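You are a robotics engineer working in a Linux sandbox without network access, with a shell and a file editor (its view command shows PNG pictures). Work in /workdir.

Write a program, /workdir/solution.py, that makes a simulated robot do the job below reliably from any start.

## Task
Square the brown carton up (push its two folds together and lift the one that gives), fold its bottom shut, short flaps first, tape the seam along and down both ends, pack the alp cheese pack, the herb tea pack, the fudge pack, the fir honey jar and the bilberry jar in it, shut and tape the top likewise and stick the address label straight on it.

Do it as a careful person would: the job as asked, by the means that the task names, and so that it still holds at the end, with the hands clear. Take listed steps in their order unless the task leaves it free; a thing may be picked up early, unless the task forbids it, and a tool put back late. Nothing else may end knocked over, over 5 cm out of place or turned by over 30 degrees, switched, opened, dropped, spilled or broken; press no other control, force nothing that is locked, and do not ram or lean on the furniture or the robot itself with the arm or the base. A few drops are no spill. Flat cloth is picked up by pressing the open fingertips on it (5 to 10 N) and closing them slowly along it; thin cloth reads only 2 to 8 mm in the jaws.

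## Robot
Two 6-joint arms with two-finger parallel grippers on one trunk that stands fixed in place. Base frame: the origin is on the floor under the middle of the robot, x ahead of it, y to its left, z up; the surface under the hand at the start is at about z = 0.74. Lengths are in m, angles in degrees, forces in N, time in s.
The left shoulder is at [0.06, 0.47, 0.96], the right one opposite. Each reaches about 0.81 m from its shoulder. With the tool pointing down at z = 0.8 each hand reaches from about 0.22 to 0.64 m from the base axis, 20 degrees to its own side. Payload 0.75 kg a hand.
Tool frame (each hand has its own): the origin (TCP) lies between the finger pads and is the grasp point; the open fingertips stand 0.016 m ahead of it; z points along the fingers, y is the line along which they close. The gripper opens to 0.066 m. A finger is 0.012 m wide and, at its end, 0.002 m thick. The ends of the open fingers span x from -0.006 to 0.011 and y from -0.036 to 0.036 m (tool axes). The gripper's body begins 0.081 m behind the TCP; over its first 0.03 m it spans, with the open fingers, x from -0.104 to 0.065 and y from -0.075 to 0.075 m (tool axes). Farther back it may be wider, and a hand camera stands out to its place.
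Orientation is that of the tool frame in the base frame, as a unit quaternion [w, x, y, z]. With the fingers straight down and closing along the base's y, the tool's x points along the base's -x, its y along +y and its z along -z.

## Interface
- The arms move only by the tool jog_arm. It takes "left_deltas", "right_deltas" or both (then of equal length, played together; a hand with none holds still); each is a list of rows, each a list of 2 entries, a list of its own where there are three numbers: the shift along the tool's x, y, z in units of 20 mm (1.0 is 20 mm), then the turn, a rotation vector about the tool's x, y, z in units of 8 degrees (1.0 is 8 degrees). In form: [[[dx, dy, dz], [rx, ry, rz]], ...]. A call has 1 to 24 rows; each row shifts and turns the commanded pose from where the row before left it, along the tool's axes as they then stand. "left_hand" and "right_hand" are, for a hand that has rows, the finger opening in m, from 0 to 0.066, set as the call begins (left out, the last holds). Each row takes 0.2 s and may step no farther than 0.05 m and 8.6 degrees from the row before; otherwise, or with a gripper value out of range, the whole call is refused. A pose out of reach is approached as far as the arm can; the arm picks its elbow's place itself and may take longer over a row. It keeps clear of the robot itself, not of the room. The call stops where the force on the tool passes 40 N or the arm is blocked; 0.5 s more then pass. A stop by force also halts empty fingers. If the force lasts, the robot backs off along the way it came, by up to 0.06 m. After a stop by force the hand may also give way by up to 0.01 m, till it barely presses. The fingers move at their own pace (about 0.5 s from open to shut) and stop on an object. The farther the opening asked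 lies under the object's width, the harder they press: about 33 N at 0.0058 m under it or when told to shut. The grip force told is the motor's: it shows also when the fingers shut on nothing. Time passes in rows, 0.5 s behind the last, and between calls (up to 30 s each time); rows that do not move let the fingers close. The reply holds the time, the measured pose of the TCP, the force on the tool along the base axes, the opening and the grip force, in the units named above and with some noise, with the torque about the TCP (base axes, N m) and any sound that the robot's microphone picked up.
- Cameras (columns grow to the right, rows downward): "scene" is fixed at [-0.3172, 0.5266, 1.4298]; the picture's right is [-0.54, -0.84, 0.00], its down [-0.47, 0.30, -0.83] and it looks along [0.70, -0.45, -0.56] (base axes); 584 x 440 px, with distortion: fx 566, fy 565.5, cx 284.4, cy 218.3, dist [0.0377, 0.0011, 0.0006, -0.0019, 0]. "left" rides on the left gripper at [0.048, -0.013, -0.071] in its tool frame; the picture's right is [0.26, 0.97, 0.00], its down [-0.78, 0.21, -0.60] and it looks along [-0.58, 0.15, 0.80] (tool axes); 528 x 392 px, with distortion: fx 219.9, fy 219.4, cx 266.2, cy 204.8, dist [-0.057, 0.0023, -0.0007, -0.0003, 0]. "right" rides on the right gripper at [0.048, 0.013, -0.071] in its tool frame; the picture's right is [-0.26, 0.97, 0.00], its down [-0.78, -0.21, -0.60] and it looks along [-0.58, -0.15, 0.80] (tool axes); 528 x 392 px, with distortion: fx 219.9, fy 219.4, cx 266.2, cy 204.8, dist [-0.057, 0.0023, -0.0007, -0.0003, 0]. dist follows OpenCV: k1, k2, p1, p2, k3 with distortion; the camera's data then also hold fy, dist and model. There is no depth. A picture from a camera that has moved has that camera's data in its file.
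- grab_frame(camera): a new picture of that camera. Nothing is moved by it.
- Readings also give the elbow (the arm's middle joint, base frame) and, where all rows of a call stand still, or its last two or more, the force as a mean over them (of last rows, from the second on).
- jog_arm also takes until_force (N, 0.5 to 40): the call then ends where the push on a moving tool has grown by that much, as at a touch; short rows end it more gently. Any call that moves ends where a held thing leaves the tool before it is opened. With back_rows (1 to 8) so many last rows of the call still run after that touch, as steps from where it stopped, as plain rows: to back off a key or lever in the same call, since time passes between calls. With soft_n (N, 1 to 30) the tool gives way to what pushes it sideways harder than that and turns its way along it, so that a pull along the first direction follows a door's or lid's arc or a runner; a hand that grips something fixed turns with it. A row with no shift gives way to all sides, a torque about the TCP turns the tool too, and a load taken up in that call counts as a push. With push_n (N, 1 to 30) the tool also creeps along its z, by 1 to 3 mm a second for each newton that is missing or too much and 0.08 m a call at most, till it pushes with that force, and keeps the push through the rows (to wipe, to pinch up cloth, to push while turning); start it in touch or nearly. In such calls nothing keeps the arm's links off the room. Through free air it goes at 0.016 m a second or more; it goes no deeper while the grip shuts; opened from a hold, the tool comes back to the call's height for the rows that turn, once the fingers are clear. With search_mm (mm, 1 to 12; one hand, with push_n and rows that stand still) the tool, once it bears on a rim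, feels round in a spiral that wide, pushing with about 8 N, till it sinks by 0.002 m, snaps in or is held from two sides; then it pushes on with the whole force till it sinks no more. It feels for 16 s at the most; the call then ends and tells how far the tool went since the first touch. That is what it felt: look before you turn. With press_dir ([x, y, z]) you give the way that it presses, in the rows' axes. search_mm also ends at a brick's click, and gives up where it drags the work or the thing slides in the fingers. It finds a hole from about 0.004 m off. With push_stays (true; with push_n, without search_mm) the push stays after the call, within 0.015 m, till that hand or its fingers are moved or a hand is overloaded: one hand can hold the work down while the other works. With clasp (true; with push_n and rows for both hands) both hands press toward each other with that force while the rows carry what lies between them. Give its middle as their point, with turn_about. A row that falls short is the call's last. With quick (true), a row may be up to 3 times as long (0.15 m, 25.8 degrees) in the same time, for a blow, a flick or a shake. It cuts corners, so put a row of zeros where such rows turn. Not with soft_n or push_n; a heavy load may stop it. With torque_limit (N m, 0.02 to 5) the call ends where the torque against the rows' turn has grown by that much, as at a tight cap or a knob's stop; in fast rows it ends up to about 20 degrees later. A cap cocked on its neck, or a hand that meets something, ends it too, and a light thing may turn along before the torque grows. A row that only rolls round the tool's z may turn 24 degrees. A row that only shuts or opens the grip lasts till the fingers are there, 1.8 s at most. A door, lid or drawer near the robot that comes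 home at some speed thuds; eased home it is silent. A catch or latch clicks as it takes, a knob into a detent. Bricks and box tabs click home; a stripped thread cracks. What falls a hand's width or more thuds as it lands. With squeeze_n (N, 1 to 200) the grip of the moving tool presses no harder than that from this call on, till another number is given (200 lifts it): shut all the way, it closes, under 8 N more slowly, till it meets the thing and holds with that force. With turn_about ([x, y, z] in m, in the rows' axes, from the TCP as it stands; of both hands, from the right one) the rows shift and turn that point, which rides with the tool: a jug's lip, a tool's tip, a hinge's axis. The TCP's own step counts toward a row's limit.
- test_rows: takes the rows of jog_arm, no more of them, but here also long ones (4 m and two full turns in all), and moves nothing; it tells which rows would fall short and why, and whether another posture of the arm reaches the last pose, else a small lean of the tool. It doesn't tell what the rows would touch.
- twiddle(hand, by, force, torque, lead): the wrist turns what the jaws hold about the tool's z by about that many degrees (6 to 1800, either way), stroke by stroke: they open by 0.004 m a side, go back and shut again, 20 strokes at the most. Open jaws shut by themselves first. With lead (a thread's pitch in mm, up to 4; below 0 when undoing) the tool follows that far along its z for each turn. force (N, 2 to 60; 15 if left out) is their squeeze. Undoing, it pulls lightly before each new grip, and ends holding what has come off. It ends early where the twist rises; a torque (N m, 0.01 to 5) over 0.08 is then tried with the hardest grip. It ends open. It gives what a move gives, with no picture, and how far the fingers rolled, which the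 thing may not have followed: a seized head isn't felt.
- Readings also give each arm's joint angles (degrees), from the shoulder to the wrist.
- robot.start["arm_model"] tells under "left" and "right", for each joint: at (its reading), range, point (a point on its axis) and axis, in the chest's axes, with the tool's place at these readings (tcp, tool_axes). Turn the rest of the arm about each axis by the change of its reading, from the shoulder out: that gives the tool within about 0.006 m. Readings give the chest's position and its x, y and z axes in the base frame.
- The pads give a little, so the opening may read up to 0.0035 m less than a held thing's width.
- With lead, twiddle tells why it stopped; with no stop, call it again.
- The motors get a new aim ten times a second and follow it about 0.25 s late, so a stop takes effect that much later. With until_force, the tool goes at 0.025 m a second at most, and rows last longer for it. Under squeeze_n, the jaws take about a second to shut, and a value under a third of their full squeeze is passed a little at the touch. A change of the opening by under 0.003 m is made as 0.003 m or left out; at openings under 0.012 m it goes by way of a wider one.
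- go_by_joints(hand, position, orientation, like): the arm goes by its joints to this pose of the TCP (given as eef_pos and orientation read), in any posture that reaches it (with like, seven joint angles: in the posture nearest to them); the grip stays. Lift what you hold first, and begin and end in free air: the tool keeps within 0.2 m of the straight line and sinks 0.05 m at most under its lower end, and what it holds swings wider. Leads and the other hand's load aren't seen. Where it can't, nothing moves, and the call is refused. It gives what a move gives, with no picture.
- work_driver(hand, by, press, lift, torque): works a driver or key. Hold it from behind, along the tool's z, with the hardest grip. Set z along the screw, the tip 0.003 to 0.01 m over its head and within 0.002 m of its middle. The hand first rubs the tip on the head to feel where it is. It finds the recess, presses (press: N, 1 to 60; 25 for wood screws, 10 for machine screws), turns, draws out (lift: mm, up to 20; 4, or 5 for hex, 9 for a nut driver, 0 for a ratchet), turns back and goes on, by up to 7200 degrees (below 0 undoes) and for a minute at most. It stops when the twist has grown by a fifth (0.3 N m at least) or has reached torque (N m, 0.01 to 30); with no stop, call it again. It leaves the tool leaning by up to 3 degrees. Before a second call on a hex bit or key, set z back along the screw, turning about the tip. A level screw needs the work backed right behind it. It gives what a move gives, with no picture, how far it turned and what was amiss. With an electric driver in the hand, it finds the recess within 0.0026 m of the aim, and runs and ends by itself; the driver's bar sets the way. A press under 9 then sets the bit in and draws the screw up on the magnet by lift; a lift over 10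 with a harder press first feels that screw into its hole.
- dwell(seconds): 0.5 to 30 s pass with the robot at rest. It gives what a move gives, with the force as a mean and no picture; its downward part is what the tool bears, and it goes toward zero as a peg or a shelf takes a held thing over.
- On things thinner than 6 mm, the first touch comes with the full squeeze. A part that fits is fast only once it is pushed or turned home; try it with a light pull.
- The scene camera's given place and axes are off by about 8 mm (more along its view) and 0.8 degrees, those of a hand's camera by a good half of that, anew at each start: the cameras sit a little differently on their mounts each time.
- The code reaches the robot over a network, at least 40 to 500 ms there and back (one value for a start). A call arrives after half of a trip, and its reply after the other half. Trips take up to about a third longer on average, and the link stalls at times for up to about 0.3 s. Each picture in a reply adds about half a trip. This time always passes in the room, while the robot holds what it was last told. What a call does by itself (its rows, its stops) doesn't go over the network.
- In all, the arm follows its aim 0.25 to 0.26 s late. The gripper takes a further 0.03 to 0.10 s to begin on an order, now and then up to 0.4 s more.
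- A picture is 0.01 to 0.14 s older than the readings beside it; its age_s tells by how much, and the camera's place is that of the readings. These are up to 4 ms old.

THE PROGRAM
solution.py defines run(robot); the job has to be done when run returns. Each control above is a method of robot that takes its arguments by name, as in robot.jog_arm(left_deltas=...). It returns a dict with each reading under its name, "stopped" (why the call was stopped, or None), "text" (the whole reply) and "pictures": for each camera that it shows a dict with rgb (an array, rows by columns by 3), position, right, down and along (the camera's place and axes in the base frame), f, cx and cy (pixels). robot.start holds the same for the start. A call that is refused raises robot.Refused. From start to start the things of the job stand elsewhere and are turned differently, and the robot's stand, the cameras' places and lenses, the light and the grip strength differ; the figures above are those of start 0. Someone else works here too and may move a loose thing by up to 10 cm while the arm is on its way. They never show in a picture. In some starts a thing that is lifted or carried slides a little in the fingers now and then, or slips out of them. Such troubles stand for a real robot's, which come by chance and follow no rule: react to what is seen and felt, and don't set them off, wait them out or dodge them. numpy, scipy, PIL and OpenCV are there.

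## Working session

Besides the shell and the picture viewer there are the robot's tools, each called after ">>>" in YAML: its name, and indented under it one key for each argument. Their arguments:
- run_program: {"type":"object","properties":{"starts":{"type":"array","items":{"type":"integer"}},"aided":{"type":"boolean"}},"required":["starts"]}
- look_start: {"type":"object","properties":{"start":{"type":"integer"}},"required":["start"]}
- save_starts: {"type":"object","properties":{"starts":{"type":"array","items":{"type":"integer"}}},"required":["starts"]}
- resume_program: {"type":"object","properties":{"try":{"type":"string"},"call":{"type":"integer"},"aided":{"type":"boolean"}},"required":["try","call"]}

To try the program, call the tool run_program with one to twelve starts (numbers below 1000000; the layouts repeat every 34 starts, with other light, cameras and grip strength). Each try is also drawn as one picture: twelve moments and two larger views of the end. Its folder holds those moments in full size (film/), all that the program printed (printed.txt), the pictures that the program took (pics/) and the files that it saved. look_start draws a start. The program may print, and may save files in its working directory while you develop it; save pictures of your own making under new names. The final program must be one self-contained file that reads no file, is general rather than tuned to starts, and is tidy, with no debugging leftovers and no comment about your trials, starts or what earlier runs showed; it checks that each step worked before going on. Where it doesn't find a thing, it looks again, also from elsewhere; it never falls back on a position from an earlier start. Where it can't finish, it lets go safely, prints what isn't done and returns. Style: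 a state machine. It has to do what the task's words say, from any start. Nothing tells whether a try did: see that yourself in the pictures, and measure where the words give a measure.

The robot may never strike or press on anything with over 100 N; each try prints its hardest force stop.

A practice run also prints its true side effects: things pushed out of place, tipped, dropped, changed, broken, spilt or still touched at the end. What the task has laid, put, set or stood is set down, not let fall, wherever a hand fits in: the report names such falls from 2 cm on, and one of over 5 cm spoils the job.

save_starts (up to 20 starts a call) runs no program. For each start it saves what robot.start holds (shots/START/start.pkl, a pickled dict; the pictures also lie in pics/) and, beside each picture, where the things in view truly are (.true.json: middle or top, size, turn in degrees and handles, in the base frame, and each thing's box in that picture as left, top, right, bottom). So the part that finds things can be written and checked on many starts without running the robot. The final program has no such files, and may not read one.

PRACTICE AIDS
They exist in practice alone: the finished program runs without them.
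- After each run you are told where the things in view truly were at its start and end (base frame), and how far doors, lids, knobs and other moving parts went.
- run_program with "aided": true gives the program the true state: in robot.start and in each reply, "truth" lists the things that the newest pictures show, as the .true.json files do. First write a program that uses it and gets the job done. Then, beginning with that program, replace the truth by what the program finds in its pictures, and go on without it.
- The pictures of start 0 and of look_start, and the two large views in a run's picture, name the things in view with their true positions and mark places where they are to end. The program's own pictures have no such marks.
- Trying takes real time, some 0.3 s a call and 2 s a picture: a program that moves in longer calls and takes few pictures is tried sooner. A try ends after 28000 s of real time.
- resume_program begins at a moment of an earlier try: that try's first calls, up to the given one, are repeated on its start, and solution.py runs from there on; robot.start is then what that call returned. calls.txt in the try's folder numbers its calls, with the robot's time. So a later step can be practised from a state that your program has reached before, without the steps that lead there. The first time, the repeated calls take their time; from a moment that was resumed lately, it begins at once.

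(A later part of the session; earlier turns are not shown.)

```bash
cd /workdir && cat src/p0_base.py src/p1_arm.py
```

```text
"""Sets up a carton, packs it, tapes it shut and labels it, with two arms and their cameras.

Lengths are in m, angles in degrees, forces in N. Poses are 4 x 4 matrices in the base frame.
"""
import itertools
from collections import Counter
from contextlib import suppress
from dataclasses import dataclass, field, replace

import cv2
import numpy as np
from scipy.ndimage import map_coordinates
from scipy.spatial.transform import Rotation

X, Y, Z = np.eye(3)
TABLE = 0.74


class Trouble(Exception):
    """A step did not go as it should. then names the state to go back to, unless that is the same one."""

    def __init__(self, message, then=None):
        super().__init__(message)
        self.then = then


class NoWay(Trouble):
    """None of the ways that were thought of is within reach and clear."""


# ---------------------------------------------------------------- geometry

def vec(*values):
    return np.array(values, float)


def unit(v):
    return v / np.linalg.norm(v, axis=-1, keepdims=True)


def sin(degrees):
    return np.sin(np.radians(degrees))


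def cos(degrees):
    return np.cos(np.radians(degrees))


def wrap(degrees, period=360):
    return (degrees + period / 2) % period - period / 2


def azimuth(v):
    return np.degrees(np.arctan2(v[..., 1], v[..., 0]))


def heading(degrees):
    return vec(cos(degrees), sin(degrees), 0)


def spin(axis, degrees):
    """The rotation about an axis, or one for each of several angles."""
    return Rotation.from_rotvec(np.multiply.outer(np.radians(degrees), unit(axis))).as_matrix()


def rotation(rotation_vector):
    return Rotation.from_rotvec(rotation_vector, degrees=True).as_matrix()


def turn_between(a, b):
    """The rotation vector from pose a to pose b, in the axes of a."""
    relative = np.swapaxes(a[..., :3, :3], -1, -2) @ b[..., :3, :3]
    return Rotation.from_matrix(relative).as_rotvec(degrees=True)


def axes_from(z, y):
    """Axes with the given z, and y as near to the given one as it can be."""
    z = unit(z)
    y = unit(y - z * (y @ z))
    return np.column_stack([np.cross(y, z), y, z])


def pose(position=(0, 0, 0), axes=np.eye(3)):
    matrix = np.zeros(np.shape(axes)[:-2] + (4, 4))
    matrix[..., :3, :3], matrix[..., :3, 3], matrix[..., 3, 3] = axes, position, 1
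    return matrix


def shifted(frame, shift):
    return pose(shift) @ frame


def carry(frame, points):
    """Points given in a frame, in that frame's parent."""
    return np.asarray(points, float) @ frame[:3, :3].T + frame[:3, 3]


def within(frame, points):
    """Points given in a frame's parent, in that frame."""
    return (np.asarray(points, float) - frame[:3, 3]) @ frame[:3, :3]


def between(a, b, shares):
    """The poses at these shares of the straight way from a to b."""
    shares = np.asarray(shares, float)[:, None]
    return pose(a[:3, 3] + shares * (b[:3, 3] - a[:3, 3]), a[:3, :3] @ rotation(shares * turn_between(a, b)))


@dataclass
class Block:
    """A cuboid that the arms have to keep clear of."""
    frame: np.ndarray
    half: np.ndarray

    @classmethod
    def spanning(cls, low, high, frame=np.eye(4)):
        low, high = vec(*low), vec(*high)
        return cls(frame @ pose((low + high) / 2), (high - low) / 2)

    def distance(self, points):
        beyond = np.abs(within(self.frame, points)) - self.half
        return np.linalg.norm(np.maximum(beyond, 0), axis=-1) + np.minimum(beyond.max(-1), 0)


# ---------------------------------------------------------------- the arms

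UPPER_ARM, FOREARM, HAND, ELBOW_BEND = 0.30594, 0.3, 0.2, 11.31
WRIST_REACH = 0.601
# The wrist stays bent to one side, because rows can't pass through its straight position.
JOINT_LOW = vec(-168, -98, 8, -168, 10, -168)
JOINT_HIGH = vec(168, 66, 172, 168, 121, 168)
JOINT_LEVER = np.radians(vec(0.5, 0.5, 0.4, 0.2, 0.2, 0.12))
JOINT_FRICTION = vec(0.1, 0.95, 0.48, 0.15, 0.15, 0.1)
JOINT_STIFFNESS = vec(160, 170, 150, 70, 45, 6)
FINGERTIP = 0.016
OPEN = 0.066
DOWN = axes_from(-Z, Y)
FINGER_RINGS = vec(0.001, 0.011, 0.023, 0.038, 0.055, 0.075)
TIP_BALLS = 12
HAND_BALLS = np.array([(0, y, -0.092, 0.02) for y in (-0.058, -0.03, 0, 0.03, 0.058)]
                      + [(0.05, y, -0.086, 0.017) for y in (-0.012, 0.012)]
                      + [(-0.082, 0, -0.12, 0.03), (-0.04, 0, -0.125, 0.026)]
                      + [(0, 0, z, 0.036) for z in (-0.128, -0.165, -0.2)])
NO_LOAD = np.zeros((0, 4))
ROBOT_BLOCKS = [Block.spanning((-0.3, -0.64, 0.6), (0.18, 0.64, 0.83)),
                Block.spanning((-0.26, -0.06, 0.8), (-0.14, 0.06, 1.8))]


def at_tip(point, axes):
    """The tool pose with the fingertips at a point."""
    return pose(point - FINGERTIP * axes[:, 2], axes)


def leaning(degrees, toward):
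    """Tool axes, pointing down but for a lean toward an azimuth, the jaws closing in the plane of the lean."""
    return spin(Z, toward + 90) @ spin(X, degrees) @ DOWN


def rolled(frame):
    """The same grip with the two fingers swapped."""
    return frame @ pose(axes=spin(Z, 180))


class Arm:
    """One arm: its kinematics, its shape and what it was last told."""

    def __init__(self, name):
        self.name = name
        self.mirror = -1 if name == "left" else 1
        self.shoulder = vec(0.06, -0.47 * self.mirror, 0.96)
        self.offsets = np.zeros(6)      # true joint angles less their readings
        self.read = np.zeros(6)         # the joint angles that the motors report
        self.aim = np.zeros(6)          # the true joint angles wanted
        self.sent = np.zeros(6)         # the command that is to bring them about
        self.drift = np.zeros(6)        # the way that each joint last moved
        self.push = np.zeros(3)         # the force that the hand is to exert
        self.push_point = FINGERTIP * Z
        self.gap = OPEN
        self.hold()

    def hold(self, frame=pose(axes=DOWN), balls=NO_LOAD, weight=0.0, max_tilt=120):
        """Notes what the hand holds: its frame in the tool's, balls round it, its weight and how far its z may tip."""
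        self.load = np.c_[carry(frame, balls[:, :3]), balls[:, 3]]
        self.weight, self.upward, self.max_tilt = weight, frame[:3, 2], max_tilt

    def chain(self, q):
        """The elbow, the wrist, and the axes of the base, the forearm and the tool."""
        base = spin(Z, self.mirror * q[..., 0])
        elbow = self.shoulder + UPPER_ARM * (base @ spin(Y, q[..., 1] + ELBOW_BEND))[..., 2]
        fore = base @ spin(Y, q[..., 1] + q[..., 2])
        tool = fore @ spin(Z, self.mirror * q[..., 3]) @ spin(Y, q[..., 4]) @ spin(Z, self.mirror * q[..., 5])
        return elbow, elbow + FOREARM * fore[..., 2], base, fore, tool

    def tool(self, q):
        _, wrist, _, _, axes = self.chain(q)
        return pose(wrist + HAND * axes[..., 2], axes)

    def joints(self, frames):
        """Joint angles for tool poses, and how far inside its range the arm stays (degrees or mm)."""
        frames = np.asarray(frames)
        span = frames[..., :3, 3] - HAND * frames[..., :3, 2] - self.shoulder
        reach = np.linalg.norm(span, axis=-1)
        fold = np.degrees(np.arccos(np.clip(
            (reach ** 2 - UPPER_ARM ** 2 - FOREARM ** 2) / (2 * UPPER_ARM * FOREARM), -1, 1)))
        upper = np.degrees(np.arccos(span[..., 2] / reach)
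                           - np.arctan2(FOREARM * sin(fold), UPPER_ARM + FOREARM * cos(fold)))
        m = np.swapaxes(spin(Z, azimuth(span)) @ spin(Y, upper + fold), -1, -2) @ frames[..., :3, :3]
        q = np.stack([self.mirror * azimuth(span), upper - ELBOW_BEND, fold + ELBOW_BEND,
                      self.mirror * azimuth(m[..., :, 2]), np.degrees(np.arccos(np.clip(m[..., 2, 2], -1, 1))),
                      self.mirror * np.degrees(np.arctan2(m[..., 2, 1], -m[..., 2, 0]))], -1)
        return q, np.minimum(np.minimum(q - JOINT_LOW, JOINT_HIGH - q).min(-1), 1000 * (WRIST_REACH - reach))

    def drawn_in(self, frame):
        """A tool pose, shifted toward the shoulder as far as is needed to bring it well within reach."""
        span = frame[:3, 3] - HAND * frame[:3, 2] - self.shoulder
        return shifted(frame, -unit(span) * max(np.linalg.norm(span) + 0.012 - WRIST_REACH, 0))

    def give(self, q, force):
        """How far the joints yield when the hand exerts a force."""
        elbow, wrist, base, fore, tool = self.chain(q)
        point = wrist + tool @ (HAND * Z + self.push_point)
        axes = [self.mirror * Z, base[:, 1], base[:, 1], self.mirror * fore[:, 2],
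                (fore @ spin(Z, self.mirror * q[3]))[:, 1], self.mirror * tool[:, 2]]
        pivots = np.array([self.shoulder, self.shoulder, elbow, wrist, wrist, wrist])
        return np.degrees(np.cross(axes, point - pivots) @ force / JOINT_STIFFNESS)

    def hand_balls(self, gap, load):
        """Balls (x, y, z, radius) that fill the hand and its load, in the tool frame, fingertips first."""
        radius = np.minimum(0.001 + 0.195 * FINGER_RINGS, 0.012)
        width = np.minimum(0.006 + 0.39 * FINGER_RINGS, 0.03) - radius
        fingers = [(a * w, b * (gap / 2 + r), FINGERTIP - d, r)
                   for d, r, w in zip(FINGER_RINGS, radius, width) for a in (-1, 1) for b in (-1, 1)]
        return np.vstack([fingers, HAND_BALLS, load])

    def balls(self, q, gap=None, load=None):
        """Centres and radii of balls that fill the arm, for each row of joint angles. The upper arm's come last."""
        hand = self.hand_balls(self.gap if gap is None else gap, self.load if load is None else load)
        elbow, wrist, _, _, tool = self.chain(np.atleast_2d(q))
        centres = [wrist[:, None] + (hand[:, :3] + HAND * Z) @ np.swapaxes(tool, 1, 2),
                   wrist[:, None] + vec(0.15, 0.3, 0.45, 0.6, 0.8)[:, None] * (elbow - wrist)[:, None],
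                   elbow[:, None] + vec(0, 0.25, 0.5, 0.75, 1)[:, None] * (self.shoulder - elbow)[:, None],
                   np.broadcast_to(self.shoulder - 0.08 * Z, (len(tool), 1, 3))]
        return np.concatenate(centres, 1), np.r_[hand[:, 3], [0.038] * 5, 0.055, 0.045, 0.045, 0.045, 0.07, 0.09]

    def apart(self, q, other, gap=None):
        """The room left to the balls of the other arm, for each row of joint angles."""
        centres, radii = self.balls(q, gap)
        distances = np.linalg.norm(centres[:, :, None] - other[0][:, None], axis=-1)
        return (distances - radii[:, None] - other[1]).min((1, 2)) - 0.008

    def clearance(self, q, blocks, other=None, gap=None, touching=False):
        """The least room round the arm for each row of joint angles.

        other holds the balls of the other arm. With touching, the fingertips and the load don't count.
        """
        centres, radii = self.balls(q, gap)
        moving = np.arange(len(radii) - 6)
        if touching:
            moving = np.r_[TIP_BALLS:len(moving) - 5 - len(self.load), moving[-5:]]
        points, sizes = centres[:, moving], radii[moving]
        room = [(block.distance(points) - sizes).min(1) for block in blocks + ROBOT_BLOCKS]
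        room.append((points[..., 2] - TABLE - sizes).min(1))
        own = np.linalg.norm(points[:, :-5, None] - centres[:, None, -5:], axis=-1)
        room.append((own - sizes[:-5, None] - radii[-5:]).min((1, 2)))
        if other is not None:
            room.append(self.apart(q, other, gap))
        return np.min(room, 0)

    @property
    def where(self):
        """The tool's pose as measured."""
        return self.tool(self.read + self.offsets)

    @property
    def target(self):
        return self.tool(self.aim)

    @property
    def tip(self):
        return carry(self.where, FINGERTIP * Z)


def joint_line(points, spacing):
    """Evenly spaced joint angles along a chain of joint angles, both ends included."""
    points = np.array(points)
    along = np.r_[0, np.cumsum(np.linalg.norm(np.diff(points, axis=0) * JOINT_LEVER, axis=1) + 1e-9)]
    marks = np.linspace(0, along[-1], int(along[-1] / spacing) + 2)
    return np.column_stack([np.interp(marks, along, joint) for joint in points.T])


def find_route(arm, goal, blocks, other, gap):
    """A chain of joint angles from the arm's aim to a goal that keeps clear of everything, or None."""
    ends = np.array([arm.aim, goal])
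    end_room = arm.clearance(ends, blocks, other, gap) - 0.003
    rng = np.random.default_rng(0)

    def clear(a, b):
        line = joint_line([a, b], 0.015)
        from_ends = np.linalg.norm((line[:, None] - ends) * JOINT_LEVER, axis=-1)
        wanted = np.minimum((end_room + 0.12 * from_ends).min(1), 0.022)
        return (np.all(arm.tool(line)[:, 2, :3] @ arm.upward > cos(arm.max_tilt))
                and np.all(arm.clearance(line, blocks, other, gap) > wanted))

    def length(chain):
        return np.linalg.norm(np.diff(chain, axis=0) * JOINT_LEVER, axis=1).sum()

    def shortened(chain):
        for _ in range(60):
            marks = joint_line(chain, 0.03)
            i, j = np.sort(rng.choice(len(marks), 2, replace=False))
            along = np.array([length(chain[:k + 1]) for k in range(len(chain))]) / length(chain) * (len(marks) - 1)
            shorter = np.vstack([chain[along < i], marks[[i, j]], chain[along > j + 1e-6]])
            if length(shorter) < length(chain) - 0.01 and clear(marks[i], marks[j]):
                chain = shorter
        return chain

    if clear(*ends):
        return ends
    trees = [[ends[:1]], [ends[1:]]]
    for k in range(1200):
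        grown, opposite = trees[k % 2], trees[1 - k % 2]
        if k < 12:
            sample = arm.joints(shifted(arm.tool(ends[k % 2]), 0.04 * (1 + k // 2) * Z))[0]
        else:
            sample = ends[0] + rng.uniform(-0.2, 1.2, 6) * (ends[1] - ends[0]) + rng.normal(0, 30, 6)
        sample = np.clip(sample, JOINT_LOW + 3, JOINT_HIGH - 3)
        branch = min(grown, key=lambda chain: length([chain[-1], sample]))
        node = branch[-1] + (sample - branch[-1]) * min(1, rng.uniform(0.04, 0.3) / length([branch[-1], sample]))
        if not clear(branch[-1], node):
            continue
        grown.append(np.vstack([branch, node]))
        for meeting in sorted(opposite, key=lambda chain: length([chain[-1], node]))[:2]:
            if clear(node, meeting[-1]):
                chain = np.vstack([grown[-1], meeting[::-1]])
                return shortened(chain[::-1] if k % 2 else chain)
    return None


class Body:
    """Moves the two arms and keeps their readings."""

    def __init__(self, robot):
        self.robot = robot
        self.left, self.right = self.arms = Arm("left"), Arm("right")
        self.sounds = []
        self.note(robot.start)
        for arm in self.arms:
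            self.adopt(arm)

    def other(self, arm):
        return self.right if arm is self.left else self.left

    def note(self, reply):
        self.reply = reply
        if reply.get("heard"):
            self.sounds.append(str(reply["heard"]))
        for arm in self.arms:
            w, x, y, z = reply[arm.name + "_orientation"]
            frame = pose(reply[arm.name + "_eef_pos"], Rotation.from_quat([x, y, z, w]).as_matrix())
            arm.read = arm.joints(frame)[0]

    @staticmethod
    def adopt(arm):
        """Takes the measured pose as the commanded one, as the robot does after a stop."""
        arm.sent, arm.aim = arm.read.copy(), arm.read + arm.offsets
        arm.drift, arm.push = np.zeros(6), np.zeros(3)

    def opening(self, arm):
        return self.reply[arm.name + "_finger_gap"]

    def force(self, arm):
        return vec(*self.reply[arm.name + "_contact_force"])

    def play(self, tracks, rest=1, push=None, gaps=None, **options):
        """Follows rows of joint angles, leading the soft joints by their friction and by the push wanted."""
        count = len(next(iter(tracks.values())))
        states = {}
        for arm, track in tracks.items():
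            force = vec(*(push or {}).get(arm, arm.push))
            aim, drift, rows = arm.aim, arm.drift, [np.r_[arm.sent, arm.aim, arm.drift, arm.push]]
            for k, q in enumerate(track, 1):
                now = arm.push + (force - arm.push) * k / count
                drift, aim = np.clip(drift + (q - aim) / 0.15, -1, 1), q
                rows.append(np.r_[q - arm.offsets + JOINT_FRICTION * drift + arm.give(q, now + arm.weight * Z), q, drift, now])
            states[arm] = np.array(rows)
        parts = np.ones(count)
        for arm, rows in states.items():
            frames = arm.tool(rows[:, :6])
            parts = np.maximum.reduce([parts, np.linalg.norm(np.diff(frames[:, :3, 3], axis=0), axis=1) / 0.042,
                                       np.linalg.norm(turn_between(frames[:-1], frames[1:]), axis=1) / 7.8])
        marks = np.r_[0, np.concatenate([k + np.arange(1, n + 1) / n for k, n in enumerate(np.ceil(parts))]),
                      [count] * rest]
        for arm, rows in states.items():
            states[arm] = np.column_stack([np.interp(marks, np.arange(count + 1), column) for column in rows.T])
        for arm, gap in (gaps or {}).items():
            options[arm.name + "_hand"] = arm.gap = float(gap)
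        for first in range(0, len(marks) - 1, 24):
            self.send({arm: rows[first:first + 25] for arm, rows in states.items()}, options)

    def send(self, states, options):
        deltas = {}
        for arm, rows in states.items():
            frames = arm.tool(rows[:, :6])
            shifts = np.einsum("nij,ni->nj", frames[:-1, :3, :3], np.diff(frames[:, :3, 3], axis=0))
            turns = turn_between(frames[:-1], frames[1:])
            deltas[arm.name + "_deltas"] = np.stack([shifts / 0.02, turns / 8], 1).tolist()
            arm.sent, arm.aim, arm.drift, arm.push = np.split(rows[-1], [6, 12, 18])
        self.note(self.robot.jog_arm(**deltas, **options))
        short = any("out of reach" in key for key in self.reply)
        if short or self.reply["stopped"]:
            for arm in states:
                self.adopt(arm)
            raise Trouble("a pose was out of reach" if short else f"the arm stopped: {self.reply['stopped']}")

    def move(self, ways, step=0.025, turn=6.0, rows=1, **options):
        """Goes in straight lines through one or more tool poses for each arm, the arms in step."""
        ways = {arm: np.concatenate([[arm.target], np.reshape(way, (-1, 4, 4))]) for arm, way in ways.items()}
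        counts = rows
        for way in ways.values():
            counts = np.maximum(counts, np.maximum(np.linalg.norm(np.diff(way[:, :3, 3], axis=0), axis=1) / step,
                                                   np.linalg.norm(turn_between(way[:-1], way[1:]), axis=1) / turn))
        counts = np.ceil(counts - 1e-6)
        tracks = {}
        for arm, way in ways.items():
            frames = np.concatenate([between(a, b, np.arange(1, n + 1) / n) for a, b, n in zip(way, way[1:], counts)])
            tracks[arm], margins = arm.joints(frames)
            jumps = np.abs(np.diff(np.vstack([arm.aim, tracks[arm]]), axis=0))
            if margins.min() < min(-3, arm.joints(way[0])[1] - 1) or jumps.max() > 60:
                raise Trouble(f"the {arm.name} arm can't follow its way")
        self.play(tracks, **options)

    def stay(self, *arms, **options):
        self.move({arm: arm.target for arm in arms}, **options)

    def grip(self, arm, gap, **options):
        self.stay(arm, gaps={arm: gap}, rest=4, **options)

    def feel(self, directions, limit, stride=0.004):
        """Moves hands on till each meets something, and leaves them just touching. Tells how far each went."""
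        def resistance(arm):
            return (1500 * (arm.target - arm.where)[:3, 3] - self.force(arm)) @ directions[arm]

        starts = {arm: arm.target for arm in directions}
        idle = {arm: np.clip(resistance(arm), 0, 7) for arm in directions}
        for _ in range(int(limit / stride) + 3):
            free = [arm for arm in directions if resistance(arm) < idle[arm] + 12]
            if not free:
                break
            self.move({arm: shifted(arm.target, stride * directions[arm]) for arm in free})
        else:
            raise Trouble("a hand did not meet what it felt for")
        gone = {arm: ((arm.where - starts[arm])[:3, 3] @ way) * way for arm, way in directions.items()}
        self.move({arm: shifted(starts[arm], gone[arm]) for arm in directions}, rest=0)
        return gone

    def settle(self, *arms):
        """In free air, learns how far each arm sags under its command, to make up for it from now on."""
        for arm in arms:
            arm.sent = arm.sent + 0.7 * np.clip(arm.read + arm.offsets - arm.aim, -3, 3)

    def trim(self, *arms, tolerance=0.0015):
        """In free air, moves the hands on till they are measured where they were told to go."""
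        for _ in range(2):
            goals = {arm: arm.target for arm in arms if np.linalg.norm(
                carry(arm.where, arm.push_point) - carry(arm.target, arm.push_point)) > tolerance}
            for arm in goals:
                error = np.clip(arm.read + arm.offsets - arm.aim, -4, 4)
                arm.aim, arm.sent = arm.aim + error, arm.sent + error
            if goals:
                self.move(goals, rest=1)

    def travel(self, goals, blocks, gaps=None):
        """Takes the arms to tool poses (or joint angles) by routes that keep clear of the blocks and each other."""
        goals = {arm: goal if goal.ndim == 1 else arm.joints(goal)[0] for arm, goal in goals.items()}
        gaps = gaps or {}
        if any(arm.joints(arm.tool(q))[1] < -3 or q[2] < 16 for arm, q in goals.items()):
            raise Trouble("a goal is out of reach")
        for order in itertools.permutations(goals):
            routes, standing = {}, {arm: arm.aim for arm in self.arms}
            for arm in order:
                other = self.other(arm)
                route = find_route(arm, goals[arm], blocks, other.balls(standing[other]), gaps.get(arm))
                if route is None:
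                    break
                routes[arm], standing[arm] = route, goals[arm]
            else:
                break
        else:
            raise Trouble("no clear route")
        lines = {arm: joint_line(route, 0.035) for arm, route in routes.items()}
        count = max(map(len, lines.values()))
        even = {arm: line[np.minimum(np.arange(count), len(line) - 1)] for arm, line in lines.items()}
        together = len(even) == 1 or self.left.apart(even[self.left], self.right.balls(even[self.right])).min() > 0.025
        for batch in [even] if together else [{arm: line} for arm, line in lines.items()]:
            self.play({arm: line[1:] for arm, line in batch.items()}, rest=2,
                      push={arm: np.zeros(3) for arm in batch}, gaps={arm: gaps[arm] for arm in batch if arm in gaps})
            self.settle(*batch)
```

```bash
cd /workdir && cat src/p3_things.py src/p4_cell.py
```

```text
# ---------------------------------------------------------------- the things

HALF_LENGTH, HALF_WIDTH, FLAP, BOARD = 0.12175, 0.08675, 0.086, 0.0035
HINGES = vec(0.052, 0.056, 0.052, 0.056)        # from the middle of the walls: end, side, end, side
END, SIDE, TOP = HALF_LENGTH + BOARD / 2, HALF_WIDTH + BOARD / 2, HINGES[1] + BOARD     # the outside, once it is shut


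def panels(starts, ends, upper, lower):
    """The outer faces of four walls, anticlockwise round z, then of their upper and their lower flaps."""
    along = ends - starts
    outward = np.cross(unit(along), Z)
    faces = [(starts + BOARD / 2 * outward - HINGES[:, None] * Z, along, 2 * HINGES[:, None] * Z)]
    for up, angles in (Z, upper[:, None]), (-Z, lower[:, None]):
        normal = cos(angles) * outward + sin(angles) * up
        faces.append((starts + 0.003 * unit(along) + HINGES[:, None] * up + BOARD / 2 * normal,
                      along - 0.006 * unit(along), FLAP * (cos(angles) * up - sin(angles) * outward)))
    return np.concatenate([np.stack(face, 1) for face in faces])


@dataclass
class Carton:
    """The opened carton. Its frame lies in the middle of the walls, with x along the seam and z out of one end.

    The flaps at that end, folded in by the angles in upper, are those at +x, +y, -x and -y.
    """
    frame: np.ndarray
    shear: float = 90.0
    upper: np.ndarray = field(default_factory=lambda: np.zeros(4))
    lower: np.ndarray = field(default_factory=lambda: np.zeros(4))

    @property
    def corners(self):
        return vec((1,), (1,), (-1,), (-1,)) * HALF_LENGTH * X + vec((-1,), (1,), (1,), (-1,)) * HALF_WIDTH * heading(self.shear)

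    @property
    def shape(self):
        return placed(self.frame, panels(self.corners, np.roll(self.corners, -1, 0), self.upper, self.lower))

    @property
    def blocks(self):
        half = vec(HALF_LENGTH + HALF_WIDTH * abs(cos(self.shear)), HALF_WIDTH, HINGES[1]) + BOARD / 2
        return [Block(self.frame, half)] + self.panel_blocks[4:]

    @property
    def panel_blocks(self):
        return [Block(pose(corner + (a + b) / 2, axes_from(np.cross(a, b), b)),
                      vec(np.linalg.norm(a), np.linalg.norm(b), BOARD) / 2) for corner, a, b in self.shape]

    def outward(self, flap):
        return self.frame[:3, :3] @ heading(90 * flap)

    def normal(self, flap, angle):
        """Straight out of the outer face of one of the upper flaps, when that is folded by an angle."""
        return cos(angle) * self.outward(flap) + sin(angle) * self.frame[:3, 2]

    def on_flap(self, flap, angle, radius, along=0.0, off=0.0):
        """A point over a flap's middle plane: radius from its crease, along the crease (x or y) and off the plane."""
        hinge = heading(90 * flap) * (HALF_LENGTH, HALF_WIDTH, 0) + HINGES[flap] * Z + along * (X if flap % 2 else Y)
        return carry(self.frame, hinge) + radius * self.normal(flap, angle + 90) + off * self.normal(flap, angle)

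    def sought(self, views):
        """The carton shifted and turned to where its outline best shows in some views."""
        patch = vec(*itertools.product(*[np.arange(-2, 3) * 0.016] * 2, [0]))
        best, most = self, -np.inf
        for x, y, turn in itertools.product((-0.08, 0, 0.08), (-0.08, 0, 0.08), range(-40, 41, 8)):
            frame = pose(self.frame[:3, 3] + (x, y, 0), spin(Z, turn) @ self.frame[:3, :3])
            scores = outline_score(views, "card", replace(self, frame=frame).shape, patch)
            if scores.max() > most:
                best, most = replace(self, frame=shifted(frame, patch[scores.argmax()])), scores.max()
        return best

    def flap_angle(self, views, flap, angles):
        """The least of some angles at which the pictures show a sharp edge along the rim of an upper flap."""
        scores = []
        for angle in angles:
            shape = replace(self, upper=np.where(np.arange(4) == flap, angle, self.upper)).shape
            marks = faces, places, _ = rim_marks(shape, 0.006)
            marks = [part[(faces == 4 + flap) & (places[:, 2] > 0.3)] for part in marks]
            steps = np.concatenate([brightness_steps(view, shape, marks) for view in views])
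            scores.append(np.minimum(steps / 0.2, 1).sum() / (len(steps) + 15))
        return angles[np.argmax(np.array(scores) >= 0.9 * max(scores))]

    def found(self, views, hiders, shift, turn, shear, flaps):
        """The carton as it shows in some views, given how far each of its measures may be off, and the fit."""
        def model(values):
            rise = self.frame[2, 1] * HALF_WIDTH * (sin(self.shear + values[3]) - sin(self.shear))
            frame = pose(self.frame[:3, 3] + (*values[:2], rise), spin(Z, values[2]) @ self.frame[:3, :3])
            return Carton(frame, self.shear + values[3], self.upper + values[4:], self.lower)

        spread = np.maximum(np.r_[shift, shift, turn, shear, np.zeros(4) + flaps], 1e-4)
        result = fit(views, lambda values: model(values).shape, "card", np.zeros(8), spread,
                     max(2 * shift, 0.02), 0.008, hiders, creases=True)
        return model(result.values), result


# The carton's axes when it lies with its bottom toward the robot.
LYING = np.column_stack([-Y, Z, -X])
FOLD = 0.205                # from the middle of the flat carton to either fold
FLAT = placed(pose(axes=LYING), panels(
    vec((0.035, 0.0022, 0), (0.205, 0.0123, 0), (-0.035, 0.0118, 0), (-0.205, 0.0018, 0)),
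    vec((0.205, 0.0082, 0), (-0.035, 0.0123, 0), (-0.205, 0.0058, 0), (0.035, 0.0018, 0)), np.zeros(4), np.zeros(4)))


def lying(place, shear):
    return on_table(*place) @ pose((BOARD / 2 + HALF_WIDTH * sin(shear)) * Z, LYING)


def flat_of(carton):
    """Where the lying carton would be if it were folded flat."""
    middle = carry(carton.frame, (FOLD - 0.12 - HALF_WIDTH * cos(carton.shear)) * X)
    return vec(*middle[:2], azimuth(-carton.frame[:3, 2]))


def calibrate(views, cameras, guess):
    """Finds the flat carton, and with it the errors of the arms' readings and of the cameras' places."""
    def share(camera, values):
        first = 3 + 12 * cameras.index(camera)
        return values[first:first + 6], values[first + 6:first + 12]

    spread = [0.03, 0.03, 5]
    for camera in cameras:
        spread += [3] * 6 + [0.003] * 3 + [0.4] * 3 if camera.arm else [1e-3] * 6 + [0.006] * 3 + [0.6] * 3
    result = fit(views, lambda values: placed(on_table(*values[:3]), FLAT), "card",
                 np.r_[guess, np.zeros(12 * len(cameras))], spread, reach=0.06,
                 place=lambda view, values: view.frame(*share(view.camera, values)))
    for camera in cameras:
        offsets, camera.correction = share(camera, result.values)
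        if camera.arm:
            camera.arm.offsets = offsets
    return result



@dataclass(eq=False)
class Thing:
    """Something that stands on the table: how it looks, how big it is and where it was last seen."""
    name: str
    colour: str
    face: np.ndarray        # the level part of it that has this colour
    shape: np.ndarray
    low: np.ndarray         # two corners of a cuboid round it
    high: np.ndarray
    yaws: range
    outline: str = "anything"
    parts: tuple = ()       # smaller cuboids that fit it better
    squeeze: float = 15.0   # how hard it may be gripped
    place: np.ndarray = None

    @property
    def frame(self):
        return on_table(*self.place)

    @property
    def block(self):
        return Block.spanning(self.low, self.high, self.frame)

    @property
    def blocks(self):
        return [Block.spanning(low, high, self.frame) for low, high in self.parts] or [self.block]

    def moved(self, move):
        """Its place after a shift, and a turn about its middle."""
        middle = (self.low + self.high) / 2
        return self.place + move + (spin(Z, self.place[2]) - spin(Z, self.place[2] + move[2])) @ middle

    def find(self, views, region, hiders=()):
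        """Looks for the thing over some cells of the grid and keeps its place. Tells whether it was found."""
        best = 0.35
        for outline in dict.fromkeys((self.outline, self.colour)):
            cells = region
            for _ in range(3):
                *guess, score = spot(views, self.colour, outline, self.face, self.yaws, 0.015, cells)
                if score < 0.15:
                    break
                result = fit(views, lambda values: placed(on_table(*values), self.shape), self.outline, guess,
                             (0.015, 0.015, 15 if len(self.yaws) > 1 else 1e-3), 0.012, 0.005, hiders)
                if result.support > best:
                    best, self.place, self.last = result.support, result.values, (score, result.support)
                if best > 0.55:
                    return True
                cells = cells & ~near(vec(*guess), 0.04)
        return best > 0.35


def pack(name, colour, length, width, height):
    low, high = vec(-length / 2, -width / 2, 0), vec(length / 2, width / 2, height)
    return Thing(name, colour, plate(low, high), cuboid(low, high), low, high, range(-90, 90, 10), squeeze=5.5)


def jar(name, colour):
    return Thing(name, colour, disc(0, 0, 0.049, 0.025), cylinder(0.0255, 0.004, 0.049),
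                 vec(-0.026, -0.026, 0), vec(0.026, 0.026, 0.049), range(1))


def goods():
    return [pack("alp cheese pack", "yellow", 0.085, 0.052, 0.042), pack("herb tea pack", "green", 0.09, 0.05, 0.045),
            pack("fudge pack", "red", 0.08, 0.048, 0.032), jar("fir honey jar", "yellow"), jar("bilberry jar", "white")]


# The tape gun's frame has its origin on the side plate at the nose, z along the roller and x from the handle to the nose.
ROLL, ROLLER, ROLLER_RADIUS = vec(-0.112, 0.061, 0), vec(-0.006, 0.001, 0.029), 0.012
GUN = np.concatenate([
    cuboid((-0.294, 0.0235, 0.012), (-0.165, 0.0445, 0.046)),
    placed(pose(ROLL), cylinder(0.0545, 0.004, 0.054)), placed(pose(ROLL), disc(0, 0, 0.004, 0.0545)),
    placed(pose(ROLLER), cylinder(ROLLER_RADIUS, -0.026, 0.027)), disc(*ROLLER[:2], 0.002, ROLLER_RADIUS),
    [((-0.06, 0.075, 0.005), (0.043, -0.08, 0), (0, 0, 0.048)),                 # the tape on its way to the roller
     ((-0.186, 0.075, 0.002), (0.106, 0, 0), (0, -0.058, 0)),                   # the side plate
     ((-0.003, 0.01, 0.002), (-0.077, 0.065, 0), (-0.1, 0, 0)),
     ((-0.186, 0.017, 0.002), (0.18, -0.02, 0), (0, 0.013, 0))]])
GUN_PARTS = (((-0.296, 0.022, 0), (-0.165, 0.047, 0.047)), ((-0.167, 0.01, 0), (-0.057, 0.095, 0.058)),
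             ((-0.146, 0.005, 0), (-0.078, 0.116, 0.058)), ((-0.08, -0.015, 0), (0.015, 0.045, 0.058)))


def tape_gun():
    face = np.concatenate([plate((-0.294, 0.023), (-0.165, 0.045, 0.05)), disc(*ROLL[:2], 0.05, 0.048)])
    return Thing("tape gun", "red", face, GUN, vec(-0.296, -0.015, 0), vec(0.015, 0.117, 0.058), range(-60, 61, 4),
                 parts=GUN_PARTS)


# The label's frame has x along the label, from its free end toward the feeder's back.
FEEDER = 0.075
LABEL = plate((-0.057, -0.038), (0.057, 0.038, 0))


def address_label():
    face = placed(pose(FEEDER * Z), LABEL)
    return Thing("address label", "white", face, face, vec(-0.035, -0.062, 0), vec(0.087, 0.062, FEEDER),
                 range(-60, 61, 6), "white")


def near(point, radius):
    """The cells of the grid round a point."""
    return np.linalg.norm(GRID[..., :2] - point[:2], axis=-1) < radius


def table_edge(views):
    """How far ahead the table begins."""
    table = plan_view(views, "table", TABLE)[:, np.abs(GRID[0, :, 1]) < 0.55] > 0.5
    return np.percentile(GRID[np.argmax(table[:, table.any(0)], 0), 0, 0], 25)


def leaflet_block(views, beyond):
    """The room that the leaflet takes up at the back of the table, found from the white along its foot."""
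    white = (plan_view(views, "white", TABLE + 0.005) > 0.5) & (GRID[..., 0] > beyond) & (np.abs(GRID[..., 1]) < 0.45)
    cells = GRID[cv2.morphologyEx(white.astype(np.uint8), cv2.MORPH_OPEN, np.ones((1, 17))) > 0]
    foot = cells[:, 0].min() if len(cells) else GRID[-1, 0, 0]
    return Block.spanning((0, -0.36, -0.1), (0.2, 0.36, 0.31), pose((foot - 0.01, 0, TABLE), spin(Y, 22)))


# ---------------------------------------------------------------- the workplace

# Joint angles from which either hand's camera looks over its half of the table.
SURVEY = vec((90, 14, 128, -104, 63, -80), (81, -3, 118, -69, 50, -117), (73, 2, 128, -50, 52, 11),
             (70, 0, 114, -16, 56, 21), (15, 0, 106, 6, 97, 0), (11, 2, 107, -22, 80, -89),
             (25, 38, 62, 15, 105, -79), (38, 29, 54, 31, 87, 115), (14, 25, 84, 57, 78, 101),
             (8, 25, 107, 83, 65, 94), (0, 19, 83, 33, 86, 72))
UNSEEN = [Block.spanning((-1, -1, 0), (1, 1, 0.85)), Block.spanning((0.57, -0.35, 0), (1, 0.35, 0.95)),
          Block.spanning((0.63, -0.35, 0), (1, 0.35, 1.07))]
RESTING = vec(15, -15, 110, 0, 85, 15)


class Cell:
    """The robot and what it knows about the things on its table."""

    def __init__(self, robot):
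        self.robot = robot
        self.body = Body(robot)
        self.left, self.right = self.arms = self.body.arms
        self.cameras = {name: Camera(name, arm) for name, arm in
                        (("left", self.left), ("right", self.right), ("scene", None))}
        self.goods, self.gun, self.label = goods(), tape_gun(), address_label()
        self.loose = []             # the things that stand on the table
        self.fixed = UNSEEN
        self.edge = self.flat = self.carton = None
        self.attempt = 0            # how often the step in hand has failed
        self.held = None            # the tape gun's frame in that of the right hand, while that holds it

    def blocks(self, *but, carton=True):
        """What the arms have to keep clear of."""
        things = [block for thing in self.loose if thing not in but for block in thing.blocks]
        if carton and self.carton:
            things += self.carton.blocks
        elif carton and self.flat is not None:
            things.append(Block.spanning((-0.142, -0.205, 0), (0.142, 0.205, 0.013), on_table(*self.flat)))
        return self.fixed + things

    def hiders(self, *but):
        shapes = [placed(thing.frame, cuboid(thing.low, thing.high) if thing is self.label else thing.shape)
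                  for thing in self.loose if thing not in but]
        if self.held is not None and self.gun not in but:
            shapes.append(placed(self.right.where @ self.held, GUN))
        return np.concatenate(shapes) if shapes else ()

    def travel(self, goals, gaps=None):
        self.body.travel(goals, self.blocks(), gaps)

    def snap(self, *names):
        gaps = [self.body.opening(arm) for arm in self.arms]
        return [View(self.cameras[name], self.robot.grab_frame(camera=name)["pictures"][name], self.arms, gaps)
                for name in names]

    def rate(self, arm, ways, blocks, gap=None, touching=True, other=None):
        """For ways (lists of tool poses): a cost that grows as reach or room run short, and their joint angles."""
        ways = np.asarray(ways)
        q, margins = arm.joints(ways.reshape(-1, 4, 4))
        q, margins = q.reshape(len(ways), -1, 6), margins.reshape(len(ways), -1).min(1)
        swing = np.abs(np.diff(q, axis=1, prepend=q[:, :1])).max((1, 2))
        fine = (margins > 0) & (swing < 60)
        room = np.full(len(ways), -1.0)
        if fine.any():
            room[fine] = arm.clearance(q[fine].reshape(-1, 6), blocks, other, gap, touching).reshape(fine.sum(), -1).min(1)
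        costs = np.maximum(1 - margins / 12, 0) ** 2 + 2 * np.maximum(1 - room / 0.016, 0) ** 2
        return np.where(fine & (room > -0.004), costs, np.inf), q

    def ranked(self, arm, way, options, blocks, dislike=lambda *option: 0, **conditions):
        """The options for which the arm can follow way(*option), the easiest first: cost, option, joint angles."""
        options = list(options)
        rated = zip(*self.rate(arm, [way(*option) for option in options], blocks, **conditions), options) if options else []
        ways = [(cost + dislike(*option) + 0.3 * np.linalg.norm((q[0] - arm.aim) * JOINT_LEVER), option, q)
                for cost, q, option in rated if np.isfinite(cost)]
        ways = sorted((entry for entry in ways if np.isfinite(entry[0])), key=lambda entry: entry[0])
        if not ways:
            raise NoWay(f"the {arm.name} arm has no way to get there")
        return ways

    def choose(self, *arguments, **conditions):
        return self.ranked(*arguments, **conditions)[0][1]

    def choose_pair(self, lefts, rights, gaps, dislike=lambda left, right: 0):
        """Of the ranked options of both arms, the easiest two with which they keep clear of each other."""
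        pairs = sorted(((a[0] + b[0] + dislike(a[1], b[1]), a, b) for a in lefts[:150] for b in rights[:300]),
                       key=lambda pair: pair[0])
        best, least = None, np.inf
        for cost, left, right in pairs[:4000]:
            if cost > least:
                break
            apart = self.left.apart(left[2], self.right.balls(right[2], gaps[1]), gaps[0]).min()
            cost += 3 * max(1 - apart / 0.03, 0) ** 2
            if apart > 0.005 and cost < least:
                best, least = {self.left: left[1], self.right: right[1]}, cost
        if not best:
            raise Trouble("the hands would be in each other's way")
        say(best.values(), round(least, 2))
        return best

    def vantage(self, arm, point, distance, azimuths, elevations=(40, 50, 60), other=None):
        """A tool pose from which the hand's camera sees a point, clear of its own fingers."""
        eye, sight = vec(0.048, 0.013 * arm.mirror, -0.071), axes_from(vec(-0.25, -0.065 * arm.mirror, 0.97), Y)

        def way(toward, elevation, roll, farther):
            ray = -cos(elevation) * heading(toward) - sin(elevation) * Z
            axes = axes_from(ray, heading(toward + 90)) @ spin(Z, roll) @ sight.T
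            return [pose(point - distance * farther * ray - axes @ eye, axes)]

        options = itertools.product(azimuths, elevations, range(0, 360, 45), (1, 1.2))
        return way(*self.choose(arm, way, options, self.blocks(), lambda *option: option[3] / 2,
                                gap=OPEN, touching=False, other=other))[0]

    def look(self, point, distance, azimuths, **options):
        """Pictures of a point from the scene camera and from the hands given, each from one of its azimuths."""
        goals, other = {}, None
        for arm in self.arms:
            if arm not in azimuths:
                other = arm.balls(arm.aim)
        for arm, choices in azimuths.items():
            goals[arm] = self.vantage(arm, point, distance, choices, other=other, **options)
            other = arm.balls(arm.joints(goals[arm])[0], OPEN)
        self.travel(goals, {arm: OPEN for arm in goals})
        return self.snap(*(arm.name for arm in goals), "scene")

    def look_round(self, point, distance=0.33):
        sides = {self.left: range(60, 141, 20), self.right: range(-140, -59, 20)}
        return self.look(point, distance, {arm: sides[arm] for arm in self.arms if not len(arm.load)})

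    def survey(self):
        """Looks over the whole table, learns the errors of arms and cameras, and finds everything."""
        views = []
        for k, q in enumerate(SURVEY + (0, 1, -1, 2)[self.attempt] * vec(4, 0, 0, 0, 0, 20)):
            self.travel({arm: q for arm in self.arms}, {arm: OPEN for arm in self.arms})
            views += self.snap("left", "right", *["scene"] * (k == 5))
        for camera in self.cameras.values():
            balance(camera, views)
        *guess, score = spot(views, "card", "card", FLAT, range(-50, 51, 5), 0.03)
        result = calibrate(views, list(self.cameras.values()), guess)
        if score < 0.3 or result.support < 0.4:
            raise Trouble("the flat carton was not found")
        for arm in self.arms:
            arm.aim = arm.read + arm.offsets
        self.flat, self.edge = result.values[:3], table_edge(views)
        leaflet = leaflet_block(views, self.flat[0] + 0.1)
        self.loose = []
        for thing in self.goods[::-1] + [self.gun, self.label]:
            free = (GRID[..., 0] > self.edge) & (leaflet.distance(GRID + TABLE * Z) > 0.01)
            for block in self.blocks()[len(self.fixed):]:
                free &= block.distance(GRID + (TABLE + 0.005) * Z) > 0.012
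            side = np.sign(GRID[..., 1] - self.flat[1]) == (-1 if thing is self.gun or thing is self.label else 1)
            if not (thing.find(views, free & side) or thing.find(views, free)):
                raise Trouble(f"the {thing.name} was not found")
            self.loose.append(thing)
        self.fixed = [leaflet]

    def find_lying(self):
        """Finds the carton as it lies on one of its walls, flat or opened by any angle."""
        centre = self.carton.frame[:3, 3] if self.carton else on_table(*self.flat)[:3, 3]
        views, best = self.look_round(centre, 0.36), 0.5
        for shear in ([self.carton.shear] if self.carton else []) + [0, 20, 45, 70]:
            if shear:
                guess = Carton(lying((*centre[:2], self.flat[2]), shear), shear).sought(views)
                carton, result = guess.found(views, self.hiders(), 0.015, 6, 8, 1)
                carton, result = carton.found(views, self.hiders(), 0.008, 3, 4, 1)
                flat = flat_of(carton)
            else:
                *guess, _ = spot(views, "card", "card", FLAT, self.flat[2] + np.arange(-40, 41, 5), 0.03, near(centre, 0.25))
                result = fit(views, lambda values: placed(on_table(*values), FLAT), "card", guess, (0.02, 0.02, 5), 0.025,
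                             hiders=self.hiders())
                carton, flat = None, result.values
                say('flat', flat, round(result.support, 2))
            if result.support > best:
                best, self.carton, self.flat = result.support, carton, flat
            if best > 0.75:
                break
        if best == 0.5:
            raise Trouble("the carton was not found")

    def find_carton(self, views, shift=0.015, turn=6, shear=3, flaps=3, uppers=()):
        """Brings what is known of the opened carton up to date, given how far it may be off and how its flaps may stand."""
        guesses = [replace(self.carton, upper=upper) for upper in uppers] or [self.carton]
        fits = [guess.found(views, self.hiders(), shift, turn, shear, flaps) for guess in guesses]
        for wide in True, False:
            carton, result = max(fits, key=lambda pair: pair[1].support)
            if result.support < 0.75:
                fits.append((self.carton.sought(views) if wide else carton).found(views, self.hiders(), 0.015, 6, shear, flaps))
        carton, result = max(fits, key=lambda pair: pair[1].support)
        if result.support < 0.52:
            raise Trouble("the carton does not show where it should be")
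        self.carton = carton

    def likeliest(self, guesses):
        """Of some named guesses at how the carton stands, the one that a fresh look bears out best."""
        views = self.look_round(vec(*self.carton.frame[:2, 3], TABLE + 0.1), 0.4)
        fits = [(name, *guess.sought(views).found(views, self.hiders(), 0.015, 6, 8, 5)) for name, guess in guesses]
        name, carton, result = max(fits, key=lambda entry: entry[2].support)
        if result.support < 0.55:
            raise Trouble("the carton does not stand or lie in a way that can be worked with")
        return name, carton

    def inspect(self, shift=0.012, flaps=6, uppers=()):
        """Looks at the standing carton from both sides."""
        views = self.look_round(self.carton.frame[:3, 3] + 0.04 * Z)
        self.find_carton(views, shift, 400 * shift, 4, flaps, uppers)
        return views

    def measure_flaps(self, *flaps):
        """Looks at the standing carton and seeks some of its flaps, which may have come to rest at any angle."""
        views = self.inspect(0.02, (5, 8, 5, 8))
        for flap in flaps:
            self.carton.upper[flap] = self.carton.flap_angle(views, flap, np.arange(-64, 75 if flap % 2 else 95, 2))
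        say('flaps', self.carton.upper)
        self.find_carton(views, 0.005, 2, 2, (0, 8, 0, 8))

    def confirm(self, name, shape, colour, *but):
        """Checks, from where the hands are, that a thing still is where it was seen."""
        result = fit(self.snap("left", "right", "scene"), lambda values: placed(pose((*values, 0)), shape), colour,
                     (0, 0), (0.003, 0.003), 0.012, hiders=self.hiders(*but))
        say('confirm', name, result.values, round(result.support, 2), result.marks)
        if result.marks > 20 and result.support < 0.3:
            raise Trouble(f"the {name} has been moved")

    def find_thing(self, thing, distance=0.22, arm=None):
        """Takes a close look at a thing, and a wider one if it has been moved."""
        arm = arm or (self.left if thing.place[1] > 0 else self.right)
        for radius, farther in (0.02, 1), (0.14, 1.5), (0.3, 1.7):
            centre = thing.block.frame[:3, 3]
            toward = azimuth(arm.shoulder - centre)
            views = self.look(centre, distance * farther, {arm: toward + vec(-40, 0, 40)}, elevations=(65, 80))
            if farther > 1:
                views += self.look(centre, distance * farther, {arm: toward + vec(-100, 100)})
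            region = near(thing.place, radius) & (GRID[..., 0] > self.edge)
            for other in self.loose:
                if other is not thing and other.colour == thing.colour:
                    region &= other.block.distance(GRID + (TABLE + 0.01) * Z) > 0
            if thing.find(views[:1] if farther == 1 else views, region, self.hiders(thing)):
                return self.find_thing(thing, distance, arm) if farther > 1 else None
        raise Trouble(f"the {thing.name} was not found")

    def confirm_carton(self):
        self.confirm("carton", self.carton.shape if self.carton else placed(on_table(*self.flat), FLAT), "card")

    def confirm_thing(self, thing):
        self.confirm(thing.name, placed(thing.frame, thing.shape), thing.outline, thing)

    def approach(self, goals, gaps, backs, check=None, step=0.015):
        """Travels to points short of the goals by the given shifts, makes a last check, then goes straight in."""
        self.travel({arm: shifted(goal, backs[arm]) for arm, goal in goals.items()}, gaps)
        if check:
            check()
        self.body.trim(*goals, tolerance=0.003)
        self.body.move(goals, step=step)
```

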